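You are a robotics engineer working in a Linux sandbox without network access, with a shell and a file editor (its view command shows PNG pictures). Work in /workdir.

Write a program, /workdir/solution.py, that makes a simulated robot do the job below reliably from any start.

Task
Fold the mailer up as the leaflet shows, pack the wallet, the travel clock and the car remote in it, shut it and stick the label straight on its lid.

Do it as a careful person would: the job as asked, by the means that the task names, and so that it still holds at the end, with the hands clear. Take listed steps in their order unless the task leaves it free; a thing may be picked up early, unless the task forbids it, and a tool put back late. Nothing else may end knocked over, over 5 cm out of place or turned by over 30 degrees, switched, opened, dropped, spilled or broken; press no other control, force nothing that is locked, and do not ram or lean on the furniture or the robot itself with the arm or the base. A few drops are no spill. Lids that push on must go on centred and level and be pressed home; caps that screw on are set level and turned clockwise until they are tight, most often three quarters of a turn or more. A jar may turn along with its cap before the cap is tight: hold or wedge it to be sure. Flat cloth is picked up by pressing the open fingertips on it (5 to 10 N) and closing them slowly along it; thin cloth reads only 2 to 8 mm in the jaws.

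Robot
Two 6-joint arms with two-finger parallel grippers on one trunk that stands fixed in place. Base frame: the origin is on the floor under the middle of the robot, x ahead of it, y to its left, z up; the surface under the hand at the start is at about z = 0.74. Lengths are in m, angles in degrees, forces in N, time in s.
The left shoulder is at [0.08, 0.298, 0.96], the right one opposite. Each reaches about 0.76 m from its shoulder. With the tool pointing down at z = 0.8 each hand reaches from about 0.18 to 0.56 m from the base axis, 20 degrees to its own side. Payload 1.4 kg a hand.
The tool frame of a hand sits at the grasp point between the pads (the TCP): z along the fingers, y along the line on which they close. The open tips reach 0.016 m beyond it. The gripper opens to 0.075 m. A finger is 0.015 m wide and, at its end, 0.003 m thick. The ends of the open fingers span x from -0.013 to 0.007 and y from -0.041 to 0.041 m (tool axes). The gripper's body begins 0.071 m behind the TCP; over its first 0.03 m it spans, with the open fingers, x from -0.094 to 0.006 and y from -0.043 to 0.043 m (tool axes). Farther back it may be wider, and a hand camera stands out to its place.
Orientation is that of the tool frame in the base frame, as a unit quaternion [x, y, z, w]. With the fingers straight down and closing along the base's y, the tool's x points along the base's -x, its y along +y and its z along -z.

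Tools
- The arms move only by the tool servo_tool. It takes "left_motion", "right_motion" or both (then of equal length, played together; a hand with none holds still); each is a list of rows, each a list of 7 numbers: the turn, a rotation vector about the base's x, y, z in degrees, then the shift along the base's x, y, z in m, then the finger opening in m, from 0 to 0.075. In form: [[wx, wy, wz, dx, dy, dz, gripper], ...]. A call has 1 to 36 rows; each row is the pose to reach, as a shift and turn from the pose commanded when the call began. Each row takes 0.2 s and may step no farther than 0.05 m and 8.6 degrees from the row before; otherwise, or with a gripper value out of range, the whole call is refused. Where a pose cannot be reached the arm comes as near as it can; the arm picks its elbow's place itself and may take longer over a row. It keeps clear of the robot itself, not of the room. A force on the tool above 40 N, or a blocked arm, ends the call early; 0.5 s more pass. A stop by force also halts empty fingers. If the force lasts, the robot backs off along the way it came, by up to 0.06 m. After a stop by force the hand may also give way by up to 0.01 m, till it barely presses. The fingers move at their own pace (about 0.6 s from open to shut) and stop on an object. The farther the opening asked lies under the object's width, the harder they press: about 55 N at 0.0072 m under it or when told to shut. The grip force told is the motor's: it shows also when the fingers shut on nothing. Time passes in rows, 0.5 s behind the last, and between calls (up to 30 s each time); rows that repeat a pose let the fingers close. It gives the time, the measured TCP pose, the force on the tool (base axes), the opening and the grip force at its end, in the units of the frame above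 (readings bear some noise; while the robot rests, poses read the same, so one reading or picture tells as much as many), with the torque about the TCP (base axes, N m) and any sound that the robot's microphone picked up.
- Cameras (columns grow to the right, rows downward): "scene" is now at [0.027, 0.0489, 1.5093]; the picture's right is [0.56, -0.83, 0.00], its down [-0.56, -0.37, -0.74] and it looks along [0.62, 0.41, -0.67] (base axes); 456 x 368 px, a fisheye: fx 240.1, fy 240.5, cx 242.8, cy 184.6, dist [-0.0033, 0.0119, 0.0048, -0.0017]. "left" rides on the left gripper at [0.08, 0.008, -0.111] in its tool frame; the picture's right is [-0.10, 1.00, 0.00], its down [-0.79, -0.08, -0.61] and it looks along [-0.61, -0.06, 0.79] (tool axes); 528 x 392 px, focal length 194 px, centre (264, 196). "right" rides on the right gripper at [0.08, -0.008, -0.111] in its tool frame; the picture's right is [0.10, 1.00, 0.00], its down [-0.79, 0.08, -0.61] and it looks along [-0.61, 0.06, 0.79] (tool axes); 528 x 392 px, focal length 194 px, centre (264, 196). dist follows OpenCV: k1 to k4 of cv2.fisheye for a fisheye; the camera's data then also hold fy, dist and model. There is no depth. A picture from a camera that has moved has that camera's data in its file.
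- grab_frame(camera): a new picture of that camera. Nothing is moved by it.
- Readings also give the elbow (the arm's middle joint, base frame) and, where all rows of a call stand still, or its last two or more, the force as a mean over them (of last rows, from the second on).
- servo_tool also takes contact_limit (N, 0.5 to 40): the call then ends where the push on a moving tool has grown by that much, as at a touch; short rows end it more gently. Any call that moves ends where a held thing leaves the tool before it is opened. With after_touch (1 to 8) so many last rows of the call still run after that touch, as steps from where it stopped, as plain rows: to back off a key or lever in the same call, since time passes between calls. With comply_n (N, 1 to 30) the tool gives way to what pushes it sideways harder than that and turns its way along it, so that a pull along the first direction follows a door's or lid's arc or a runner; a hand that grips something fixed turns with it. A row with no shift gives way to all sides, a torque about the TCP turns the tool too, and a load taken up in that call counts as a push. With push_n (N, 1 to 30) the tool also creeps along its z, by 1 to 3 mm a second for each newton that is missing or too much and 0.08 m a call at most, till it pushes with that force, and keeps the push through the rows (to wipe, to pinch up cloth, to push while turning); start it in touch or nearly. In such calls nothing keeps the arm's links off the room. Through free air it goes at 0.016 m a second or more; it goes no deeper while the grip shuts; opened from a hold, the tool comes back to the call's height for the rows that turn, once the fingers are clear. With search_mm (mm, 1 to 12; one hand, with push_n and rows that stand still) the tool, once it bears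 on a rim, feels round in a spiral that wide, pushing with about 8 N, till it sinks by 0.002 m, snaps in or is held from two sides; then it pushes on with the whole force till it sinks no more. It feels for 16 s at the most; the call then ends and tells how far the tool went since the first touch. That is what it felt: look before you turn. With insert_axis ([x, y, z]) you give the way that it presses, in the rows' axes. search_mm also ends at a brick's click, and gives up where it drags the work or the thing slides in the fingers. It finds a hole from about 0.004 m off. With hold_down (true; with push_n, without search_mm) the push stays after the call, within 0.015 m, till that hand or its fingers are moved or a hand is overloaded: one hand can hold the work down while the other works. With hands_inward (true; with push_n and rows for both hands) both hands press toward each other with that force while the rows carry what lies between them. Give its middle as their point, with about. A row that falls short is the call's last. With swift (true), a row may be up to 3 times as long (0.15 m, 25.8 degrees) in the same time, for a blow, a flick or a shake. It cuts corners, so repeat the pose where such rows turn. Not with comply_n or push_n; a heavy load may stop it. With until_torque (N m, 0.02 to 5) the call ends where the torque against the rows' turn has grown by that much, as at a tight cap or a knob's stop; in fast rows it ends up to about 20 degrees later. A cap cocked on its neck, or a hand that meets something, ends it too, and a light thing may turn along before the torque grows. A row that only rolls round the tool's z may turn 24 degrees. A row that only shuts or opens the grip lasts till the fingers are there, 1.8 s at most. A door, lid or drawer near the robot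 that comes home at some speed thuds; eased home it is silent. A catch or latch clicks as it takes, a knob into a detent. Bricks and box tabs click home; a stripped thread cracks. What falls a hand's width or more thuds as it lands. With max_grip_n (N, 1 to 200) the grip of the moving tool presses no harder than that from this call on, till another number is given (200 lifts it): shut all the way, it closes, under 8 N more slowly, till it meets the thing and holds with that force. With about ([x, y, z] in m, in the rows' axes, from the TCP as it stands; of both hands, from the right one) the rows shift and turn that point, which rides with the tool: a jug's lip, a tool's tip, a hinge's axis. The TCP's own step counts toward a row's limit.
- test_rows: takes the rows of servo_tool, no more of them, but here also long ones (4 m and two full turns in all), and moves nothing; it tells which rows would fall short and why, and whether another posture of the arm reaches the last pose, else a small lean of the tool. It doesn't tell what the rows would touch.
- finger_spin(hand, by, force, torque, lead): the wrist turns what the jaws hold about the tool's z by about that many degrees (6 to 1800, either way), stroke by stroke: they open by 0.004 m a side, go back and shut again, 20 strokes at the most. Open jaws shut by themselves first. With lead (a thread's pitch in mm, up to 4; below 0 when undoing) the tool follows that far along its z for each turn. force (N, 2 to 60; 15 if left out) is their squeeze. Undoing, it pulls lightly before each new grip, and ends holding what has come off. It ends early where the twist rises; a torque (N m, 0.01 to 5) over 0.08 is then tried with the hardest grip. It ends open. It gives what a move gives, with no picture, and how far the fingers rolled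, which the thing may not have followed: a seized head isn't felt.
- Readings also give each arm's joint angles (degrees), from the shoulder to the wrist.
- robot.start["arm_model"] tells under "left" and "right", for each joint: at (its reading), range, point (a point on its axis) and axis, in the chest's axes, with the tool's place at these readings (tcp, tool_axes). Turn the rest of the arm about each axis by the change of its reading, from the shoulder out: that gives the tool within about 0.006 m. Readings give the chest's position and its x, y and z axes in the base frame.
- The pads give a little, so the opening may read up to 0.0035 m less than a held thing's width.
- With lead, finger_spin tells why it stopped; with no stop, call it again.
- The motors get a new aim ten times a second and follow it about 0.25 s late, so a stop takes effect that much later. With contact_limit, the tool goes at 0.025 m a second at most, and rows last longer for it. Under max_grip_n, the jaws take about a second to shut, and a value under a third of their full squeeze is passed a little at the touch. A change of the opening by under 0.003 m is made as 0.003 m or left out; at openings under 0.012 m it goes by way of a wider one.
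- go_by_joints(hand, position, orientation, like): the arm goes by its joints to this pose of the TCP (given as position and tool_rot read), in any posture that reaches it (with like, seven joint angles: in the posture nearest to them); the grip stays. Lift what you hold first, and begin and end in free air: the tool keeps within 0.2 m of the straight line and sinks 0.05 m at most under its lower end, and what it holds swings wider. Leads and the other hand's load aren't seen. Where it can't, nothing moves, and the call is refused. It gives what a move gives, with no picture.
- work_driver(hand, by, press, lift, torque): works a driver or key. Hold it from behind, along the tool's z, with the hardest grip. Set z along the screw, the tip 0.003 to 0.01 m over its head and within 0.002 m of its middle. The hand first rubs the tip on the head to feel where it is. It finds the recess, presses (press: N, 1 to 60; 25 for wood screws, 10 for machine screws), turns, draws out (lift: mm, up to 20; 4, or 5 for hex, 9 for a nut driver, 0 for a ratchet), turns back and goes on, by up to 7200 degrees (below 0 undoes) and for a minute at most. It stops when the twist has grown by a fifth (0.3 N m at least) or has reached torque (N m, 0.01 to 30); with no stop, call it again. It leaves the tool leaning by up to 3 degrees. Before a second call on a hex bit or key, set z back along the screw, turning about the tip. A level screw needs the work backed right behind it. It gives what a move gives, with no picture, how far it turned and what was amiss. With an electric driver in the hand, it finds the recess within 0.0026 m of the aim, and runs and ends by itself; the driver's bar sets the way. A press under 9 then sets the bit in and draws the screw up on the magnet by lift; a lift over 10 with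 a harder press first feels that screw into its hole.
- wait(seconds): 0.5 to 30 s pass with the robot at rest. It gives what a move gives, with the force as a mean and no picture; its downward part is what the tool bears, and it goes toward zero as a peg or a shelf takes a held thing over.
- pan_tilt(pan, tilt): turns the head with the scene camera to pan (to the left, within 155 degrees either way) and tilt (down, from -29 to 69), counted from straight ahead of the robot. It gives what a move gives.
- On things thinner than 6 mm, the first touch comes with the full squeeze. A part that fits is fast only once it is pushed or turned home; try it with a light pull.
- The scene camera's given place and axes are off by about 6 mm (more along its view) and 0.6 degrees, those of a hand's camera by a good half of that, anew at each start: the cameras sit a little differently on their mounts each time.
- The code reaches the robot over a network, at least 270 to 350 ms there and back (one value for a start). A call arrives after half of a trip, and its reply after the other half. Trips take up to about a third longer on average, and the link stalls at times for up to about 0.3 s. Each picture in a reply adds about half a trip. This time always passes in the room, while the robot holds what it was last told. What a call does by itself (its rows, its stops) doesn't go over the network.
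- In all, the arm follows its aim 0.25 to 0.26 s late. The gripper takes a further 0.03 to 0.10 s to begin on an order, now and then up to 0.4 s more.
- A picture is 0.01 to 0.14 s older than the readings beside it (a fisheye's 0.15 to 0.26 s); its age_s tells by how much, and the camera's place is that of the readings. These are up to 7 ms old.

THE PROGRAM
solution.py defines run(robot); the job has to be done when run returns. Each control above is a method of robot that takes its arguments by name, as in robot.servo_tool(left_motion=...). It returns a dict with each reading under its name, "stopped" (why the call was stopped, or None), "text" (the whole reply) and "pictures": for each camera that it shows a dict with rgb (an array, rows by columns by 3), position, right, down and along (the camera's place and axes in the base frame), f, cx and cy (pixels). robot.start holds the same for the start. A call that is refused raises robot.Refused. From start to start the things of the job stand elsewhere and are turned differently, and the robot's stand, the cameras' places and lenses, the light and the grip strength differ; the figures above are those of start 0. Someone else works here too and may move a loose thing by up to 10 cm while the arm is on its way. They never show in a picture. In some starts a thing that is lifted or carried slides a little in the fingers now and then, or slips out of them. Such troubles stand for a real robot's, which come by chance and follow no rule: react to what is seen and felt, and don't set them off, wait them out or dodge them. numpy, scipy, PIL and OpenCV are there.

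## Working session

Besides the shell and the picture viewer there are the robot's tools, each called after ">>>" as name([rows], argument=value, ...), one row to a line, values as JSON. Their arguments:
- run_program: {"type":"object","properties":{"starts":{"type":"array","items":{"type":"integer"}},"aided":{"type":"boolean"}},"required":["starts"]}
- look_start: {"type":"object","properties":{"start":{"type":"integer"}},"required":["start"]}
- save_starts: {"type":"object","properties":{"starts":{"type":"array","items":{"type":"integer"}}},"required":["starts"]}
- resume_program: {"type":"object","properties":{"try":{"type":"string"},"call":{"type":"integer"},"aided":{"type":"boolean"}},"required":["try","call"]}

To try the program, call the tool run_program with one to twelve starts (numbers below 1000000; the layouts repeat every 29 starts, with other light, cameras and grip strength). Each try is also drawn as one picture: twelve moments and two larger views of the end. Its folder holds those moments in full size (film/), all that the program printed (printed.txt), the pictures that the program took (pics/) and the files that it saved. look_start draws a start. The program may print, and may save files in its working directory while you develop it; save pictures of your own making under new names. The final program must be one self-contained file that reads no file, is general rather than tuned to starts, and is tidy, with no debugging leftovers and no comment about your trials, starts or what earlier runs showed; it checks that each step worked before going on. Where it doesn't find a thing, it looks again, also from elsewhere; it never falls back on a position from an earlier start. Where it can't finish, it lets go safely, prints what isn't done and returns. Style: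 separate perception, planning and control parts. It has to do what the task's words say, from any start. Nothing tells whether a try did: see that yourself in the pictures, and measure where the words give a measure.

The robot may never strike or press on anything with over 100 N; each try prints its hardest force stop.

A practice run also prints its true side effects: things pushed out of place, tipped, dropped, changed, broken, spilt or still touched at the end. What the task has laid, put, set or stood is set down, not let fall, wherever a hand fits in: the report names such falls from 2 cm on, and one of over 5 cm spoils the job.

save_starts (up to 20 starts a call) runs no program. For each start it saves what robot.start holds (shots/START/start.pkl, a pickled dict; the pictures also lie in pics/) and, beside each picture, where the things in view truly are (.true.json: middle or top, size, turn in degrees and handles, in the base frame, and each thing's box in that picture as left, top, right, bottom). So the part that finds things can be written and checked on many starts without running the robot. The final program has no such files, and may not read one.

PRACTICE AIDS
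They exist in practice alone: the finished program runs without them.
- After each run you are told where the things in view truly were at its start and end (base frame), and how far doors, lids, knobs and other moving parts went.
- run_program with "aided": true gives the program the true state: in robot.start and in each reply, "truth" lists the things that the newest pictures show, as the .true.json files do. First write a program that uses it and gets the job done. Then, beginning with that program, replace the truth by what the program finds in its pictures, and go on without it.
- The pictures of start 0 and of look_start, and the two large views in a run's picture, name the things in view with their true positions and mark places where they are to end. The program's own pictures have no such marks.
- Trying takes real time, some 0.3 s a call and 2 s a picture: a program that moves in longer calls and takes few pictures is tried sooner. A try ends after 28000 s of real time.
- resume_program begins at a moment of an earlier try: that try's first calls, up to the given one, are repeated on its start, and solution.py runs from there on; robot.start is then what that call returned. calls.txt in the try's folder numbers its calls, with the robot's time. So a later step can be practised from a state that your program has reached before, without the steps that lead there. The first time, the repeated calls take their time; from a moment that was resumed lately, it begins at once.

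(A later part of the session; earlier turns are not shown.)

```bash
cd /workdir; cat dev/clear.py | head -24; for n in 079 080 081; do echo == $n; tail -n 25 runs/${n}_start11/printed.txt | cut -c1-220; done; ls runs/080_start11
```

```text
import numpy as np
from scipy.spatial import cKDTree
from kin import *
def boxpts(lo,hi,step=8):
    g=[np.linspace(a,b,max(2,int(np.ceil((b-a)/step))+1)) for a,b in zip(lo,hi)]
    P=np.stack(np.meshgrid(*g,indexing='ij'),-1).reshape(-1,3); return P[((P==lo)|(P==hi)).any(1)]
def cyl(a,b,r,step=10):
    a,b=np.array(a,float),np.array(b,float); L=np.linalg.norm(b-a); t=(b-a)/L; u=np.cross(t,[0,1,0.01]); u/=np.linalg.norm(u); v=np.cross(t,u)
    n=max(4,int(2*np.pi*r/step)); an=np.arange(n)*2*np.pi/n; ring=np.outer(np.cos(an),u)+np.outer(np.sin(an),v)
    return np.concatenate([a+t*s+r*ring for s in np.linspace(0,L,max(2,int(L/step)+1))]+[e+r*0.5*ring for e in (a,b)])
def finger():
    P=[]
    for s,x0,x1,t in zip(S:=np.arange(0,77,4.),np.interp(S,[0,56,68,76],[-7,-52,-95,-95]),np.interp(S,[0,76],[6,10]),np.interp(S,[0,20,40,55,66,76],[3,7,12,18,25,25])):
        for x in np.linspace(x0,x1,max(3,int((x1-x0)/6))): P+=[(x,0,16-s),(x,t,16-s)]
    return np.array(P)
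FING=finger()
def handparts(h,g):
    g=g*1000; s=SIDE[h]
    return {'f+':FING+[0,g/2,0],'f-':FING*[1,-1,1]-[0,g/2,0],'rail':boxpts([-94,-43,-86],[8,43,-60]),'motor':np.r_[cyl([-44,0,-86],[-44,0,-192],28),boxpts([-92,-18,-106],[-72,18,-86])],
      'cam':np.r_[cyl([-20,0,-116],[80,8*s,-116],4),boxpts([70,8*s-12,-128],[96,8*s+12,-104])]}
def armparts(h,a,g):
    p,T,P,A=chain(h,a); out={k:v/1000@T.T+p for k,v in handparts(h,g).items()}
    R4=rz(a[0])@ry(a[1]+a[2]+a[3]); R3=rz(a[0])@ry(a[1]+a[2])
    out['j5']=cyl([-95,0,0],[-25,0,0],29)/1000@R4.T+P[4]
== 079
NOTE stops so far 1, the hardest at 40 N
rest bw=90 fw=90 lfe=89 liw=86 low=90 lwt=93 riw=88 rlw=86 row=90 rwt=91 [-1 -4  2] 0 0
CHECKPOINT wingR 254
NOTE stops so far 1, the hardest at 40 N
NOTE stops so far 1, the hardest at 40 N
NOTE stops so far 1, the hardest at 40 N
NOTE stops so far 1, the hardest at 40 N
NOTE stops so far 1, the hardest at 40 N
NOTE stops so far 1, the hardest at 40 N
NOTE stops so far 1, the hardest at 40 N
NOTE stops so far 1, the hardest at 40 N
NOTE stops so far 1, the hardest at 40 N
tuck r [ 48  47 189] [ 0  1 10] bw=90 fw=90 lwt=93 riw=88 rlw=86 row=90 rwt=91 [ 0 -2  2] 0 0
NOTE stops so far 1, the hardest at 40 N
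NOTE stops so far 1, the hardest at 40 N
at wing fw=91 lfe=89 liw=86 low=90 lwt=93 riw=88 rlw=86 rwt=91 [ 0 -2  2] 0 0
NOTE stops so far 1, the hardest at 40 N
w40 l [-124   10  121] [-1  3  0] r [ 48  46 189] [0 1 9] bw=90 fw=90 lfe=89 liw=86 llw=50 low=90 lwt=93 rlw=86 rwt=91 [ 1 -3  1] 0 0
NOTE stops so far 1, the hardest at 40 N
w100 l [-76  -8 125] [-2 -1  0] r [ 48  47 189] [0 2 9] fw=90 lfe=89 liw=86 llw=101 low=90 lwt=93 rlw=86 rwt=91 [ 1 -3  2] 0 0
NOTE stops so far 1, the hardest at 40 N
w160 l [-47  27 126] [-1 -1  2] r [ 48  48 189] [0 2 8] bw=90 fw=90 lfe=89 liw=86 llw=156 low=90 lwt=93 rlw=86 [ 1 -3  2] 0 1
NOTE stops so far 1, the hardest at 40 N
rest bw=90 llw=83 low=90 lwt=93 riw=88 rlw=86 row=90 rwt=91 [ 1 -2  2] 0 1
CHECKPOINT wings 270
== 080
t30 [10, 21, 86, 83] [ 50.  26. 184.] [-2. -1.  9.] 0.0021 (array([ 1., -3.,  4.]), 3) 
t70 [10, 68, 86, 83] [ 48.  13. 168.] [-2. -1.  7.] 0.0021 (array([ 1., -3.,  4.]), 2) 
back [2, 36, 86, 83] [ 48.  27. 188.] [-2. -0. -0.] 0.0019 (array([-1.,  3.,  3.]), 1) 
open [-1, 34, 86, 83] [ 48.  27. 188.] [-1. -1. -0.] 0.0301 (array([-1.,  2.,  1.]), 0) 
out [-1, 34, 86, 83] [102. -10. 231.] [ 1.  1. -0.] 0.0301 (array([-1.,  2.,  1.]), 0) 
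CHECKPOINT tuck 276
over [-1, 34, 86, 83] [  1.  24. 234.] [-2. -0. -1.] 0.0747 (array([0., 0., 1.]), 0) 
b70 [8, 35, 86, 83] [  9.  18. 166.] [-1. -1.  3.] 0.0747 (array([  2., -17.,   1.]), 0) 
b115 [18, 34, 86, 83] [ 10.   4. 159.] [-2. -4. 13.] 0.075 (array([  2., -17.,   1.]), 0) 
V [18, 34, 86, 83] [ 14. -12. 112.] [-6. -4. -2.] 0.0336 (array([  4., -63.,   1.]), 0) 
CHECKPOINT V 282
p40 [20, 34, 86, 83] [ 15. -36.  89.] [ 2.  0. -0.] 0.0336 (array([  5., -93.,   2.]), 0) 
p65 [21, 34, 86, 84] [ 13. -46.  54.] [ 1. -1.  2.] 0.0336 (array([   2., -163.,    1.]), 0) 
CHECKPOINT in 285
let [18, 34, 86, 83] [ 16. -24.  75.] [-2. -1.  0.] 0.0595 (array([   3., -167.,    1.]), 0) 
p90 [18, 34, 86, 83] [ 17. -30.  48.] [-0. -1.  1.] 0.0595 (array([   3., -167.,    1.]), 0) 
f12 [18, 33, 86, 83] [ 35. -50.  23.] [ 0. -0.  2.] 0.0595 (array([   6., -175.,    1.]), 0) 
f20 [17, 33, 86, 83] [ 57. -72.   1.] [-0.  0.  2.] 0.0595 (array([  10., -193.,    1.]), 0) 
up [17, 33, 86, 83] [  3. -16. 126.] [ 2.  0. -1.] 0.0595 (array([  10., -193.,    1.]), 0) 
CHECKPOINT shut 291
== 081
t60 [10, 59, 86, 83] [ 48.  16. 172.] [-1. -1.  9.] 0.0021 (array([ 1., -3.,  4.]), 3) 
t90 [51, 28, 88, 88] [ 61.  -9. 117.] [0. 1. 4.] 0.0256 (array([-0., -2.,  2.]), 0) 
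t120 [59, 28, 89, 89] [ 62.  -1. 102.] [-1.  0.  4.] 0.0406 (array([-1.,  2.,  1.]), 0) 
back [27, 28, 87, 87] [ 48.  18. 175.] [-0.  0. -2.] 0.0306 (array([5., 9., 1.]), 0) 
out [26, 26, 86, 86] [103. -30. 205.] [ 2.  1. -1.] 0.0306 (array([19.,  3.,  1.]), 0) 
CHECKPOINT tuck 277
over [26, 26, 86, 86] [  1.  12. 219.] [-4. -1. -0.] 0.075 (array([0., 0., 1.]), 0) 
b80 [30, 26, 88, 88] [ 19.  13. 139.] [-2. -0. -0.] 0.075 (array([0., 0., 1.]), 0) 
b115 [44, 26, 88, 88] [ 18.   7. 112.] [-2. -1.  1.] 0.075 (array([ 0., -6.,  1.]), 0) 
V [32, 26, 88, 88] [ 11. -12. 115.] [6. 3. 0.] 0.0357 (array([ -4., -45.,   1.]), 0) 
CHECKPOINT V 283
p40 [40, 26, 88, 88] [  8. -25. 102.] [1. 1. 2.] 0.0326 (array([ -6., -50.,   1.]), 0) 
p65 [63, 26, 89, 89] [  2. -25.  84.] [ 0. -1.  6.] 0.0323 (array([ -6., -50.,   1.]), 0) 
CHECKPOINT in 286
let [50, 26, 88, 88] [  5. -14.  88.] [-2. -0.  3.] 0.06 (array([  -7., -105.,    1.]), 0) 
p90 [87, 26, 89, 89] [  4. -21.  72.] [ 0. -0.  8.] 0.06 (array([  -7., -105.,    1.]), 0) 
f12 [87, 26, 89, 89] [  5. -22.  70.] [ 1. -1. 15.] 0.0598 (array([  -7., -105.,    1.]), 0) 
f20 [87, 25, 89, 89] [  8. -26.  65.] [ 3. -0. 24.] 0.0598 (array([  -7., -105.,    1.]), 0) 
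up [54, 25, 89, 89] [  3. -17. 125.] [ 0.  0. -0.] 0.0602 (array([  -8., -105.,    1.]), 0) 
CHECKPOINT shut 292
V.pkl
calls.txt
film
film.png
in.pkl
log.pkl
pics
printed.txt
shut.pkl
solution.py
tuck.pkl
```

```bash
cd /workdir; ls; ls src dev; wc -l src/*; cat src/1_model.py
```

```text
dev
pics
runs
shots
solution.py
src
start0
v
dev:
__pycache__
cal96.pkl
clear.py
d1.py
d2.py
dry.py
flatfit.py
geo.py
harness.py
kin.py
ld.py
lib0.py
lib1.py
lib2.py
lib3.py
lib4.py
lib5.py
lib6.py
opt.py
out.sh
p4.pkl
p4b.pkl
r.sh
res.sh
s066.py
s_left.py
show.py
t1.py
t10.py
t11.py
t12.py
t13.py
t14.py
t15.py
t16.py
t17.py
t18.py
t19.py
t2.py
t20.py
t21.py
t22.py
t23.py
t24.py
t25.py
t3.py
t4.py
t5.py
t6.py
t7.py
t8.py
t9.py
u1.py
u2.py
u3.py
u4.py
util.py
view.py
wrap.py

src:
1_model.py
2_perception.py
3_planning.py
4_control.py
  323 src/1_model.py
  366 src/2_perception.py
  383 src/3_planning.py
  219 src/4_control.py
 1291 total
"""Folds the mailer, packs the wallet, the clock and the remote in it, shuts it and sticks the label on its lid.

Lengths are in mm, angles in degrees and forces in N. The world frame is the base frame raised to the table top, and
a pose on the table is (x, y, yaw). The mailer's own frame lies under the middle of its base, with x along its length
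to the right and y toward the lid.

The parts of this file: models, perception, planning, control and the job itself.
"""
import copy
import itertools
import re
from collections import namedtuple

import cv2
import numpy as np
from scipy.ndimage import map_coordinates
from scipy.optimize import least_squares
from scipy.sparse.csgraph import dijkstra
from scipy.spatial.distance import cdist
from scipy.spatial.transform import Rotation

X, Y, Z = 0, 1, 2
RIGHT, LEFT = 1, -1
SIDES = (RIGHT, LEFT)
NAME = {RIGHT: 'right', LEFT: 'left'}
TABLE_TOP = np.array([0., 0., 740.])


class Trouble(Exception):
    """A step did not work."""


# ======================================================================================================================
# Models
# ======================================================================================================================

def rot(axis, angle):
    """Rotation matrices about a coordinate axis."""
    cos, sin = cs(angle)
    i, j = (axis + 1) % 3, (axis + 2) % 3
    R = np.zeros(np.shape(angle) + (3, 3))
    R[..., axis, axis] = 1
    R[..., i, i] = R[..., j, j] = cos
    R[..., j, i], R[..., i, j] = sin, -sin
    return R


def cs(angle):
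    return np.array([np.cos(np.radians(angle)), np.sin(np.radians(angle))])


def bearing(x, y):
    return np.degrees(np.arctan2(y, x))


def wrap(angle, period=360):
    return (angle + period / 2) % period - period / 2


def ramp(x, xs, ys):
    return float(np.interp(x, xs, ys))


def unit(v):
    return v / (np.linalg.norm(v, axis=-1, keepdims=True) + 1e-12)


def rotation(vector):
    return Rotation.from_rotvec(np.radians(vector)).as_matrix()


def turn_between(start, end):
    """The rotation vector that takes one set of axes to another."""
    return np.degrees(Rotation.from_matrix(end @ np.swapaxes(start, -1, -2)).as_rotvec())


def apply(R, v):
    return (R @ np.asarray(v, float)[..., None])[..., 0]


def frame(pose):
    """Axes and origin of poses on the table."""
    pose = np.asarray(pose, float)
    return rot(Z, pose[..., 2]), pose * [1, 1, 0]


def to_world(pose, points):
    R, t = frame(pose)
    return np.asarray(points, float) @ np.swapaxes(R, -1, -2) + (t if t.ndim == 1 else t[..., None, :])


def to_local(pose, points):
    R, t = frame(pose)
    return (np.asarray(points, float) - t) @ R


class Arm:
    """One arm's kinematics. The errors are the joints' offsets and the camera's and the shoulder's turn and shift."""

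    JOINTS = (((0, 0, 0), Z), ((20, 0, 0), Y), ((0, 0, 264), Y), ((-60, 0, 245), Y), ((0, 0, 74), X), ((0, 0, 0), Z))
    TOOL = np.array([44.3, 0, 166.2])
    LOW, HIGH = np.array([-148, -88, 20, -88, -88, -118]), np.array([148, 118, 175, 88, 88, 118])
    WEIGHTS = 9.81 * np.array([1.47, 0.98, 0.47, 0.4, 0.7])
    SAG = np.array([0, 0.05, 0.05, 0.48, 1.1, 1.1])            # degrees per N m, beyond the motors' readings
    GIVE = SAG + np.degrees(1 / np.array([80, 80, 80, 16, 11.5, 11]))
    CAMERA_TURN = {LEFT: (-28.47, -31.35, 91.76), RIGHT: (-30.6, -27.71, 81.09)}

    # The body as spheres (x, y, z, radius): of one finger, of the hand and of the links by their number.
    FINGER = np.array([(0, 1, 9, 8), (-6, 2, -3, 11), (-2, 4, -20, 12), (-19, 4, -20, 13), (-2, 7, -38, 14),
                       (-22, 7, -38, 14), (-42, 7, -41, 14), (-4, 12, -53, 16), (-30, 12, -53, 16),
                       (-58, 12, -53, 16), (-84, 12, -54, 15)], float)
    HAND = np.array([(x, y, -73, 19) for x in (-80, -55, -30, -5) for y in (-28, 0, 28)]
                    + [(-44, 0, z, 31) for z in (-100, -125, -150, -175)] + [(-82, 0, -96, 18), (83, 0, -116, 24)]
                    + [(x, 0, -116, 10) for x in (0, 16, 32, 48)], float)
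    LINKS = {1: np.array([(0, 0, z, 45) for z in range(44, 265, 55)], float),
             2: np.array([(-60, 0, z, 36) for z in range(0, 246, 35)], float),
             3: np.array([(0, -15, 0, 38), (0, 15, 0, 38), (-35, 0, 30, 28), (-35, 0, 74, 32), (-58, 0, 74, 32),
                          (-80, 0, 74, 32)], float)}

    def __init__(self, side, errors=np.zeros(18)):
        self.offsets = errors[:6]
        self.camera_axes = rotation(errors[6:9]) @ rotation(self.CAMERA_TURN[side])
        self.camera_place = [80, -8 * side, -111] + errors[9:12]
        self.base_axes = rotation(errors[12:15])
        self.base = [60, -300 * side, 220] + errors[15:]

    def links(self, q):
        """Axes and origin of each link, and last of the tool."""
        R, p, links = self.base_axes, self.base + np.zeros(q.shape[:-1] + (3,)), []
        for j, (offset, axis) in enumerate(self.JOINTS):
            p = p + apply(R, offset)
            R = R @ rot(axis, q[..., j])
            links.append((R, p))
        return links + [(R, p + apply(R, self.TOOL))]

    def tool(self, q):
        return self.links(q)[-1]

    def camera(self, q):
        R, p = self.tool(q)
        return R @ self.camera_axes, p + apply(R, self.camera_place)

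    def solve(self, R, p):
        """Joint angles for poses of the tool. Where a pose is too far, the elbow comes out beyond its limit."""
        wrist = (p - apply(R, self.TOOL) - self.base) @ self.base_axes
        swing = bearing(wrist[..., 0], wrist[..., 1])
        M = rot(Z, -swing) @ self.base_axes.T @ R
        pitch = bearing(M[..., 2, 2], M[..., 0, 2]) % 360
        ahead = np.hypot(wrist[..., 0], wrist[..., 1]) - 20 - 74 * cs(pitch)[1]
        up = wrist[..., 2] - 74 * cs(pitch)[0]
        upper, fore, span = 264, np.hypot(60, 245), np.hypot(ahead, up)
        bend = np.degrees(np.arccos(np.clip((span ** 2 - upper ** 2 - fore ** 2) / (2 * upper * fore), -1, 1)))
        shoulder = bearing(up, ahead) - bearing(upper + fore * cs(bend)[0], fore * cs(bend)[1])
        elbow = bend + bearing(245, 60)
        side_bend = -np.degrees(np.arcsin(np.clip(M[..., 1, 2], -1, 1)))
        roll = bearing(M[..., 1, 1], M[..., 1, 0])
        return np.stack([swing, shoulder, elbow, pitch - shoulder - elbow, side_bend, roll], -1)

    def slack(self, q):
        """How far the joints are from their ends."""
        return np.minimum(q - self.LOW, self.HIGH - q).min(-1)

    def torques(self, links, point, force, torque=0):
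        """The joints' torques (N m) that go with a force at a point of the last link, and a torque on it."""
        return np.stack([((np.cross(point - p, force) / 1000 + torque) * R[..., axis]).sum(-1)
                         for (R, p), (_, axis) in zip(links, self.JOINTS)], -1)

    def sag(self, q):
        """How far the arm's weight bends the links."""
        links = self.links(q)
        p = [origin for _, origin in links]
        middles = [(p[1] + p[2]) / 2, (p[2] + p[3]) / 2, (p[3] + p[4]) / 2, p[4], p[4] + apply(links[5][0], (5, 0, 80))]
        return self.SAG * sum(self.torques(links, middle, (0, 0, -weight)) * (np.arange(6) <= j + 1)
                              for j, (middle, weight) in enumerate(zip(middles, self.WEIGHTS)))

    def from_motors(self, motors):
        return motors + self.offsets + self.sag(motors)

    def to_motors(self, q):
        return q - self.offsets - self.sag(q - self.offsets)

    def spheres(self, q, grip, load=np.zeros((0, 4))):
        """Middles and radii of the spheres that cover the arm and what it holds."""
        links = self.links(q)
        finger = self.FINGER + [0, grip / 2, 0, 0]
        groups = [(links[j], balls) for j, balls in self.LINKS.items()]
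        groups.append((links[-1], np.vstack([self.HAND, finger, finger * [1, -1, 1, 1], load])))
        middles = [balls[:, :3] @ np.swapaxes(R, -1, -2) + p[..., None, :] for (R, p), balls in groups]
        return np.concatenate(middles, -2), np.concatenate([balls[:, 3] for _, balls in groups])


class Solid:
    """A convex prism with points along its edges. A shape is a list of (solid, axes, origin)."""

    def __init__(self, outline, bottom, top, spacing=5):
        count = len(outline)
        self.outline = np.array(outline, float)
        self.corners = np.array([(x, y, z) for z in (top, bottom) for x, y in outline], float)
        low, high = self.corners.min(0), self.corners.max(0)
        self.middle, self.half = (low + high) / 2, (high - low) / 2
        ends = [(base + i, base + (i + 1) % count) for base in (0, count) for i in range(count)]
        ends += [(i, i + count) for i in range(count) if top - bottom > 2 * spacing]
        self.starts, finishes = self.corners[np.array(ends).T]
        self.tangents = unit(finishes - self.starts)
        counts = (np.linalg.norm(finishes - self.starts, axis=1) / spacing).astype(int)
        self.edge_of = np.repeat(np.arange(len(ends)), counts)
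        along = np.concatenate([(np.arange(n) + 0.5) / max(n, 1) for n in counts])[:, None]
        self.points = self.starts[self.edge_of] * (1 - along) + finishes[self.edge_of] * along

    def distance(self, points):
        """Signed distance of points in the solid's frame from the box around it."""
        beyond = np.abs(points - self.middle) - self.half
        return np.linalg.norm(np.maximum(beyond, 0), axis=-1) + np.minimum(beyond.max(-1), 0)


def rectangle(x0, x1, y0, y1):
    return [(x0, y0), (x1, y0), (x1, y1), (x0, y1)]


def block(length, width, height, bottom=0, spacing=5):
    return Solid(rectangle(-length / 2, length / 2, -width / 2, width / 2), bottom, bottom + height, spacing)


def moved(shape, R, t):
    return [(solid, R @ axes, R @ origin + t) for solid, axes, origin in shape]


def alone(solid, axes=np.eye(3), origin=(0, 0, 0)):
    return [(solid, axes, np.array(origin, float))]


def corners_of(shape):
    return np.concatenate([solid.corners @ R.T + t for solid, R, t in shape])


Panel = namedtuple('Panel', 'parent hinge axis sense solid')
BOARD = 3


def part(side, name):
    return f'{NAME[side]} {name}'


def mailer_panels():
    """The panels of the flat blank, each after the one on which it hinges."""
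    def panel(parent, hinge, axis, sense, outline):
        return Panel(parent, np.array([*hinge, BOARD / 2]), axis, sense, Solid(outline, 0, BOARD))

    tuck = [(83, 215), (83, 260), (77, 274.5), (63, 280.5)]
    ear = np.array([(95, 52.5), (140.6, 57), (140.6, 102.5), (115.6, 117.2), (95, 118.7)])
    wing = np.array([(87, 123), (110, 128.2), (130.3, 142.2), (149.6, 163.5), (149.6, 186.9), (87, 209)])
    inner = np.array([(176, -46.6), (246.2, -43.6), (246.2, 43.6), (176, 46.6)])
    panels = {'base': panel(None, (0, 0), X, 0, rectangle(-98, 98, -49, 49)),
              'front': panel('base', (0, -49), X, -1, rectangle(-95, 95, -120.7, -49)),
              'back': panel('base', (0, 49), X, 1, rectangle(-95, 95, 49, 120)),
              'lid': panel('back', (0, 120), X, 1, rectangle(-87, 87, 120, 215)),
              'tuck': panel('lid', (0, 215), X, 1, tuck + [(-x, y) for x, y in tuck[::-1]])}
    for side in SIDES:
        for name, parent, x, outline in (('front ear', 'front', 95, ear * [1, -1]),
                                         ('back ear', 'back', 95, ear),
                                         ('wing', 'lid', 87, wing),
                                         ('outer', 'base', 98, np.array(rectangle(98, 170, -50.9, 50.9))),
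                                         ('top', part(side, 'outer'), 170, np.array(rectangle(170, 176, -47, 47))),
                                         ('inner', part(side, 'top'), 176, inner)):
            panels[part(side, name)] = panel(parent, (side * x, 0), Y, -side, outline * [side, 1])
    return panels


PANELS = mailer_panels()


def panel_frames(folds):
    frames = {'base': (np.eye(3), np.zeros(3))}
    for name, panel in PANELS.items():
        if panel.parent:
            R, t = frames[panel.parent]
            fold = rot(panel.axis, panel.sense * folds.get(name, 0))
            frames[name] = R @ fold, R @ (panel.hinge - fold @ panel.hinge) + t
    return frames


def mailer_shape(folds):
    return [(PANELS[name].solid, R, t) for name, (R, t) in panel_frames(folds).items()]


ITEM_SIZES = {'remote': (78, 34, 16), 'clock': (72, 50, 16), 'wallet': (92, 56, 16)}
FEEDER_HEIGHT = 75
SHAPES = {**{name: alone(block(*size, spacing=3)) for name, size in ITEM_SIZES.items()},
          'feeder': alone(block(120, 118, FEEDER_HEIGHT), origin=(0, 48, 0)),
          'label': alone(block(62, 70, 0.3, FEEDER_HEIGHT, spacing=2))}
TRUNK = alone(Solid(rectangle(-150, 160, -450, 450), 60, 150, 500)) + alone(block(70, 70, 700, 150, 500))


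class World:
    """What is known of the things: the table's outline, their poses and the mailer's folds."""

    def __init__(self):
        self.table = np.array(rectangle(150, 900, -750, 750), float)
        self.leaflet = []
        self.poses = {}
        self.folds = {name: 0. for name in PANELS if name != 'base'}

    def shape(self, name, pose=None):
        shape = mailer_shape(self.folds) if name == 'mailer' else SHAPES[name]
        return moved(shape, *frame(self.poses[name] if pose is None else pose))

    def furniture(self):
        """What is to stay untouched: the trunk, the room beyond the table's far sides, the feeder and the leaflet."""
        (_, right), (far, left) = self.table.min(0), self.table.max(0)
        wall = block(2000, 2000, 1000, spacing=2000)
        walls = [(wall, np.eye(3), np.array([x, y, 0.])) for x, y in ((far + 1020, 0), (0, left + 1020), (0, right - 1020))]
        return TRUNK + walls + self.leaflet + sum((self.shape(name) for name in ('feeder', 'label') if name in self.poses), [])

    def obstacles(self, but=()):
        loose = [name for name in ('mailer', *ITEM_SIZES) if name in self.poses and name not in but]
        return self.furniture() + sum((self.shape(name) for name in loose), [])

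    def inside_table(self, points):
        """How far points lie within the table's outline."""
        along = unit(np.roll(self.table, -1, 0) - self.table)
        inward = along[:, ::-1] * [-1, 1]
        inward *= np.sign(((self.table.mean(0) - self.table) * inward).sum(1))[:, None]
        return (np.asarray(points)[..., :2] @ inward.T - (self.table * inward).sum(1)).min(-1)
```

```bash
cd /workdir; cat src/2_perception.py
```

```text
# ======================================================================================================================
# Perception
# ======================================================================================================================

class Picture:
    """A picture with its camera's place and its pixels sorted by colour, measured against the table's own."""

    def __init__(self, shot, axes, origin, arms, tint=None):
        self.axes, self.origin = axes, origin
        self.focal = np.array([shot['f'], shot.get('fy', shot['f'])])
        self.fisheye = shot['dist'] if shot.get('model') == 'fisheye' else None
        self.centre = np.array([shot['cx'], shot['cy']]) - 0.5
        self.rgb = cv2.GaussianBlur(np.asarray(shot['rgb'], np.float32), (0, 0), 0.7)
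        log = np.log(self.rgb + 5)
        warm, red, light = log[..., 0] - log[..., 2], log[..., 0] - log[..., 1], log.mean(2)
        if tint is None:
            lit = light > np.log(35)
            bluest = lit & (np.abs(warm - np.percentile(warm[lit], 4)) < 0.1)
            tint = np.median(warm[bluest]), np.median(red[bluest])
        self.tint = tint
        warm, red = warm - tint[0], red - tint[1]
        table = warm < 0.14
        light = light - np.median(light[table & (light > np.log(35))] if table.mean() > 0.03 else light)
        table &= light > -0.9
        card = (warm > 0.55) & (red < 0.62)
        seen = ~self.hidden_by(*arms)
        grey = seen & ~table & (warm < 0.55)
        self.layers = {'table': table, 'card': card, 'ground': table | card, 'thing': seen & ~table & ~card,
                       'red': seen & (red > 0.62), 'pale': grey & (light > -0.15), 'dark': grey & (light < -0.25),
                       'white': grey & (light > 0.1)}
        self.layers['not white'] = ~self.layers['white'] & (light < 0.35) & seen

    def project(self, points):
        local = (points - self.origin) @ self.axes
        if self.fisheye is None:
            return self.centre + self.focal * local[..., :2] / np.maximum(local[..., 2:], 5)
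        off = np.linalg.norm(local[..., :2], axis=-1, keepdims=True) + 1e-9
        angle = np.arctan2(off, local[..., 2:])
        bent = angle * np.polyval([*self.fisheye[::-1], 1], angle ** 2)
        return self.centre + self.focal * local[..., :2] * bent / off

    def paint(self, clouds):
        """The mask of the pixels that convex clouds of points cover."""
        mask = np.zeros(self.rgb.shape[:2], np.uint8)
        for cloud in clouds:
            cloud = cloud[(cloud - self.origin) @ self.axes[:, 2] > 15]
            if len(cloud) > 2:
                cv2.fillConvexPoly(mask, cv2.convexHull((16 * self.project(cloud)).astype(np.int32)), 1, shift=4)
        return mask > 0

    def cover(self, shape):
        return self.paint(np.vstack([solid.corners, solid.points[::3]]) @ R.T + t for solid, R, t in shape)

    def hidden_by(self, middles, radii):
        apart = np.linalg.norm(middles - self.origin, axis=1) > radii + 35
        ball = unit(np.array([v for v in itertools.product((-1, 0, 1), repeat=3) if any(v)], float))
        return self.paint(middles[apart, None] + (radii[apart, None, None] + 3) * ball)

    def read(self, mask, pixels):
        """A mask's values at pixels; False outside the picture."""
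        u, v = np.moveaxis(np.round(pixels).astype(int), -1, 0)
        height, width = mask.shape
        return (u >= 0) & (u < width) & (v >= 0) & (v < height) & mask[v.clip(0, height - 1), u.clip(0, width - 1)]

    def silhouette(self, shape):
        """The points on a shape's outline in this picture: their solid, place in it, pixel and outward normal."""
        found = []
        for number, (solid, R, t) in enumerate(shape):
            eye = (self.origin - t) @ R
            across = unit(np.cross(solid.starts - eye, solid.tangents))
            heights = (solid.corners - eye) @ across.T
            sense = (heights.max(0) < 0.01).astype(int) - (heights.min(0) > -0.01)
            chosen = sense[solid.edge_of] != 0
            edges, local = solid.edge_of[chosen], solid.points[chosen]
            if solid.half[2] <= BOARD / 2:      # a board's cut edge is dark: the edge that shows is its near face's
                local[:, 2] = solid.middle[2] + np.copysign(solid.half[2], eye[2])
            found.append((np.full(len(edges), number), local, local @ R.T + t, solid.tangents[edges] @ R.T,
                          (sense[:, None] * across)[edges] @ R.T))
        owners, local, points, tangents, outward = map(np.concatenate, zip(*found))
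        pixels = self.project(points)
        normals = unit(self.project(points + 0.2 * tangents) - pixels)[:, ::-1] * [1, -1]
        normals *= np.sign(((self.project(points + 0.2 * outward) - pixels) * normals).sum(1, keepdims=True))
        clear = ~self.cover(shape)
        free = self.read(clear, pixels + 2.8 * normals) & self.read(clear, pixels + 4.5 * normals)
        free &= (points - self.origin) @ self.axes[:, 2] > 30
        return owners[free], local[free], pixels[free], normals[free]

    def find_edges(self, pixels, normals, radius, inside, outside):
        """Where along each normal one layer gives way to another: whether it does, and how many pixels out."""
        steps = np.arange(-radius - 3, radius + 3.1, 0.5)
        track = pixels[:, None] + steps[:, None] * normals[:, None]
        colours = np.stack([map_coordinates(self.rgb[..., c], [track[..., 1], track[..., 0]], order=1)
                            for c in range(3)], -1)
        change = np.linalg.norm(colours[:, 7:-3] - colours[:, 3:-7], axis=-1)
        peak = (change[:, 1:-1] >= change[:, :-2]) & (change[:, 1:-1] >= change[:, 2:])
        valid = self.read(self.layers[inside], track[:, 1:-11]) & self.read(self.layers[outside], track[:, 11:-1])
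        strength = change[:, 1:-1] * peak * valid / (1 + (steps[6:-6] / (2 * radius)) ** 2)
        best, rows = strength.argmax(1), np.arange(len(pixels))
        before, at, after = (change[rows, best + k] for k in range(3))
        fine = np.clip(0.25 * (before - after) / np.minimum(before - 2 * at + after, -1e-6), -0.25, 0.25)
        return strength[rows, best] > 8, steps[6:-6][best] + fine

    def shadow(self, points):
        """Where on the table's plane the camera sees points."""
        return (self.origin + (points - self.origin) * self.origin[2] / (self.origin[2] - points[:, 2:]))[:, :2]


PLAN_STEP = 4


def plan_grid(middle, half):
    xs, ys = (m + PLAN_STEP * np.arange(-(h // PLAN_STEP), h // PLAN_STEP + 1) for m, h in zip(middle, half))
    return np.stack(np.meshgrid(xs, ys, 0., indexing='ij'), -1)[:, :, 0]


def large_patches(mask, share, width):
    """The patches of a mask that are wider than so many cells and have a share of the largest one's area."""
    _, patches, stats, _ = cv2.connectedComponentsWithStats(cv2.morphologyEx(np.uint8(mask), cv2.MORPH_OPEN, np.ones((width, width))))
    areas = stats[1:, cv2.CC_STAT_AREA]
    return np.isin(patches, 1 + np.flatnonzero(areas >= share * areas.max(initial=0)))


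def find_table(picture):
    """The rectangle round the table's colour."""
    grid = plan_grid((600, 0), (480, 950))
    blue = large_patches(picture.read(picture.layers['table'], picture.project(grid)), 0.1, 7)
    if not blue.any():
        raise Trouble('the table is not in view')
    return cv2.boxPoints(cv2.minAreaRect(np.float32(grid[blue][:, :2]))).astype(float)


def find_leaflet(picture, world):
    """The upright block round the leaflet's pale patch that takes up least of the table."""
    grid = plan_grid((600, 0), (480, 950))
    on_table = world.inside_table(grid) > 20
    pale = large_patches(picture.read(picture.layers['pale'], picture.project(grid)) & on_table, 1, 3)
    if pale.sum() * PLAN_STEP ** 2 < 150 ** 2:
        return []
    blocks = []
    for yaw in range(0, 90, 2):
        patch, table = (to_local((0, 0, yaw), grid[cells])[:, :2] for cells in (pale, on_table))
        low, high = patch.min(0), patch.max(0)
        blocks.append((((table >= low) & (table <= high)).all(1).sum(), yaw, low[0], high[0], low[1], high[1]))
    _, yaw, *bounds = min(blocks)
    return alone(Solid(rectangle(*bounds), 0, 270, 50), rot(Z, yaw))


def match(picture, contrast, shape, guess, reach, yaws):
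    """The pose near a guess at which a shape's shadow covers most of its colour and is ringed by the ground's.

    contrast gives for points on the table 1 where they show the colour and -1 where they show the ground.
    """
    shadows = [[picture.shadow(corners_of([one])) for one in moved(shape, *frame([*guess[:2], yaw]))] for yaw in yaws]
    cloud = np.concatenate(sum(shadows, []))
    middle, half = (cloud.max(0) + cloud.min(0)) / 2, np.ptp(cloud, axis=0) / 2 + 24
    plan, patch = np.float32(contrast(plan_grid(middle, half + reach))), plan_grid(middle, half)
    best = (-np.inf, None)
    for yaw, shadow in zip(yaws, shadows):
        mask = np.zeros(patch.shape[:2], np.uint8)
        for points in shadow:
            cells = 16 * (points - patch[0, 0, :2])[:, ::-1] / PLAN_STEP
            cv2.fillConvexPoly(mask, cv2.convexHull(cells.astype(np.int32)), 1, shift=4)
        ring = cv2.dilate(mask, np.ones((9, 9))) - mask
        scores = cv2.matchTemplate(plan, np.float32(mask / mask.sum() - ring / ring.sum()) / 2, cv2.TM_CCORR)
        cell = np.unravel_index(scores.argmax(), scores.shape)
        if scores[cell] > best[0]:
            shift = PLAN_STEP * (cell - (np.array(scores.shape) - 1) / 2)
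            best = scores[cell], np.array([*(guess[:2] + shift * (1 - corners_of(shape)[:, 2].mean() / picture.origin[2])), yaw])
    return best


Fit = namedtuple('Fit', 'values covariance count share')


def fit(pictures, shape_of, start, spread, inside, outside, radii):
    """The values near a start for which a shape's outline lies on the edges in the pictures."""
    start = np.array(start, float)
    values, prior, nudge = start.copy(), np.diag(1 / np.square(spread, dtype=float)), 0.05
    for radius in radii:
        shape = shape_of(values)
        nudged = [[np.array(column) for column in list(zip(*shape_of(values + nudge * e)))[1:]] for e in np.eye(len(start))]
        slopes, gaps, expected = [np.zeros((0, len(start)))], [np.zeros(0)], 0
        for picture in pictures:
            owners, local, pixels, normals = picture.silhouette(shape)
            if not len(owners):
                continue
            found, gap = picture.find_edges(pixels, normals, radius, inside, outside)
            shifts = [((picture.project(apply(R[owners], local) + t[owners]) - pixels) * normals).sum(1) for R, t in nudged]
            slopes.append(np.stack(shifts, 1)[found] / nudge)
            gaps.append(gap[found])
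            expected += (picture.read(picture.layers[inside], pixels - 3 * normals)
                         | picture.read(picture.layers[outside], pixels - 3 * normals)).sum()
        slopes, gaps, step = np.concatenate(slopes), np.concatenate(gaps), np.zeros(len(start))
        for scale in radius * np.array([1, 0.5, 0.3, 0.2, 0.2]):
            weights = 1 / (1 + ((gaps - slopes @ step) / scale) ** 2)
            information = slopes.T @ (weights[:, None] * slopes) + prior
            step = np.linalg.solve(information, slopes.T @ (weights * gaps) + prior @ (start - values))
        values += step
    count = int((np.abs(gaps - slopes @ step) < 1.5).sum())
    return Fit(values, np.linalg.inv(information), count, count / max(expected, 1))


# How a thing looks: its colour and the ground's for finding it, and the layers on the two sides of its outline.
Look = namedtuple('Look', 'colour ground inside outside period')
LOOKS = {'mailer': Look('card', 'table', 'card', 'table', 360),
         'wallet': Look('red', 'ground', 'thing', 'ground', 180),
         'clock': Look('pale', 'ground', 'thing', 'ground', 180),
         'remote': Look('dark', 'ground', 'thing', 'ground', 180),
         'label': Look('white', 'dark', 'white', 'not white', 180)}
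Sighting = namedtuple('Sighting', 'camera motors axes origin weight placing')


class Calibration:
    """The errors of both arms and of the scene camera, worked out from sightings of the flat blank."""

    ARM_SPREAD = np.r_[0.7, 1, 1, 1.5, 1.5, 3, [0.25] * 3, [3.5] * 3, [0.5] * 3, [5] * 3]
    SCENE_SPREAD = np.r_[[0.6] * 3, 6, 6, 9]
    HAND_NOISE, SCENE_NOISE = np.r_[[0.05] * 3, [0.3] * 3], np.r_[[0.01] * 3, [0.1] * 3]

    def __init__(self):
        self.errors = np.zeros(42)
        self.placings = []
        self.sightings = []

    def arm(self, side, errors=None):
        errors = self.errors if errors is None else errors
        return Arm(side, errors[:18] if side == RIGHT else errors[18:36])

    def scene(self, axes, origin, errors=None):
        errors = self.errors if errors is None else errors
        return axes @ rotation(errors[36:39]), origin + axes @ errors[39:42]

    def add(self, picture, camera, state):
        """Measures a camera's place from the blank. state holds the arm's motor angles or the scene camera's place."""
        pose, origin = self.placings[-1], picture.origin
        blank = moved(mailer_shape({}), *frame(pose))

        def seen_from(shift):
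            back = rotation(shift[:3]).T
            return moved(blank, back, origin - back @ (origin + shift[3:]))

        first = not any(s.camera == camera for s in self.sightings)
        radii = (8, 5, 3, 3) if camera == 'scene' else (40, 28, 18, 10, 5, 3, 3) if first else (24, 14, 8, 4, 3)
        found = fit([picture], seen_from, np.zeros(6), [4] * 3 + [15] * 3, 'card', 'table', radii)
        if found.count < 70 or found.share < 0.6:
            return False
        R, t = frame(pose)
        noise = self.SCENE_NOISE if camera == 'scene' else self.HAND_NOISE
        weight = np.linalg.cholesky(np.linalg.inv(0.5 * found.covariance + np.diag(noise ** 2))).T
        self.sightings.append(Sighting(camera, state, R.T @ rotation(found.values[:3]) @ picture.axes,
                                       R.T @ (origin + found.values[3:] - t), weight, len(self.placings) - 1))
        return True

    def misfits(self, values):
        """How far each sighting lies from what the errors and the blank's placings predict, in spreads."""
        placings, misfits = values[42:].reshape(-1, 3), np.zeros((len(self.sightings), 6))
        for camera in {s.camera for s in self.sightings}:
            numbers = [n for n, s in enumerate(self.sightings) if s.camera == camera]
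            _, states, axes, origins, weights, placing = zip(*(self.sightings[n] for n in numbers))
            if camera == 'scene':
                own_axes, own_origins = self.scene(*map(np.array, zip(*states)), values)
            else:
                arm = self.arm(camera, values)
                own_axes, own_origins = arm.camera(arm.from_motors(np.array(states)))
            R, t = frame(placings[list(placing)])
            gaps = np.hstack([turn_between(R @ np.array(axes), own_axes), own_origins - apply(R, origins) - t])
            misfits[numbers] = apply(np.array(weights), gaps)
        return misfits

    def solve(self):
        spread = np.r_[self.ARM_SPREAD, self.ARM_SPREAD, self.SCENE_SPREAD]
        values = least_squares(lambda v: np.r_[self.misfits(v).ravel(), v[:42] / spread],
                               np.r_[self.errors, np.ravel(self.placings)], loss='soft_l1', f_scale=2.5, max_nfev=8).x
        self.errors, self.placings = values[:42], list(values[42:].reshape(-1, 3))
        return np.sqrt(np.mean(self.misfits(values) ** 2))


class Eyes:
    """Takes pictures and keeps the world up to date with them. A camera is 'scene' or a hand's side."""

    def __init__(self, rig, world):
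        self.rig, self.world = rig, world
        self.calibration = Calibration()
        self.tints = {}

    def take(self, camera):
        """A new picture, and the state of the camera from which its place was reckoned."""
        shot = self.rig.grab(camera)
        if camera == 'scene':
            u, _, v = np.linalg.svd(np.array([shot['right'], shot['down'], shot['along']]).T)
            state = u @ v, 1000 * np.array(shot['position']) - TABLE_TOP
            place = self.calibration.scene(*state)
        else:
            hand = self.rig.hands[camera]
            state = hand.bent_motors()
            place = hand.arm.camera(hand.arm.from_motors(state))
        arms = [np.concatenate(parts) for parts in zip(*(hand.spheres() for hand in self.rig.hands.values()))]
        picture = Picture(shot, *place, arms, self.tints.get(camera))
        self.tints[camera] = picture.tint
        return picture, state

    def pictures(self, *cameras):
        return [self.take(camera)[0] for camera in cameras]

    def calibrate(self, camera):
        picture, state = self.take(camera)
        if not self.calibration.add(picture, camera, state):
            return False
        self.misfit = self.calibration.solve()
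        for side, hand in self.rig.hands.items():
            hand.arm = self.calibration.arm(side)
        self.world.poses['mailer'] = self.calibration.placings[-1]
        return True

    def search(self, name, picture, guess=(500, 0, 0), reach=(400, 760), turn=180, step=10):
        """The coarse pose of a thing near a guess, or None."""
        world, look, pose = self.world, LOOKS[name], np.array(guess, float)
        layer = picture.layers[look.colour].astype(int) - picture.layers[look.ground]
        if name in ITEM_SIZES:
            layer *= ~picture.cover(world.shape('feeder') + world.leaflet)

        def contrast(grid):
            pixels = picture.project(grid)
            return (picture.read(layer > 0, pixels).astype(int) - picture.read(layer < 0, pixels)) * (world.inside_table(grid) > 0)

        shape, turn = world.shape(name, (0, 0, 0)), min(turn, look.period / 2)
        _, pose = match(picture, contrast, shape, pose, np.array(reach), pose[2] + np.arange(-turn, turn + 1, step))
        self.score, pose = match(picture, contrast, shape, pose, np.array([40, 40]), pose[2] + step * np.arange(-1, 1.1, 0.25))
        return pose if self.score > 0.3 else None

    def find_feeder(self, picture):
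        """The pose of the label on its feeder, which lies behind it, or None."""
        pose = self.search('label', picture)
        if pose is None:
            return None
        pose = max((pose + [0, 0, turn] for turn in (0, 90, 180, 270)),
                   key=lambda turned: picture.layers['thing'][picture.cover(self.world.shape('feeder', turned))].mean())
        return self.refine('label', [picture], pose).values

    def refine(self, name, pictures, guess, radii=(8, 5, 3), spread=(12, 12, 10)):
        look = LOOKS[name]
        return fit(pictures, lambda pose: self.world.shape(name, pose), guess, spread, look.inside, look.outside, radii)

    def scan_fold(self, pictures, name, angles):
        """Sets a fold to the angle at which the mailer covers most card and least table in the pictures."""
        R, t = frame(self.world.poses['mailer'])
        worth = [p.layers['card'].astype(float) - p.layers['table'] for p in pictures]
        sizes = [np.sum((p.origin - t) ** 2) / np.prod(p.focal) for p in pictures]
        scores = []
        for angle in angles:
            shape = moved(mailer_shape({**self.world.folds, name: angle}), R, t)
            scores.append(sum(size * w[p.cover(shape)].sum() for p, w, size in zip(pictures, worth, sizes))
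                          - 0.5 * abs(angle - self.world.folds[name]))
        self.world.folds[name] = float(angles[int(np.argmax(scores))])

    def fit_mailer(self, pictures, loose, radii, spread=(8, 8, 4)):
        """Fits the mailer's pose and its loose folds to the pictures."""
        world = self.world

        def shape_of(values):
            return moved(mailer_shape({**world.folds, **dict(zip(loose, values[3:]))}), *frame(values[:3]))

        start = np.r_[world.poses['mailer'], [world.folds[name] for name in loose]]
        return fit(pictures, shape_of, start, np.r_[spread, [4] * len(loose)], 'card', 'table', radii)
```

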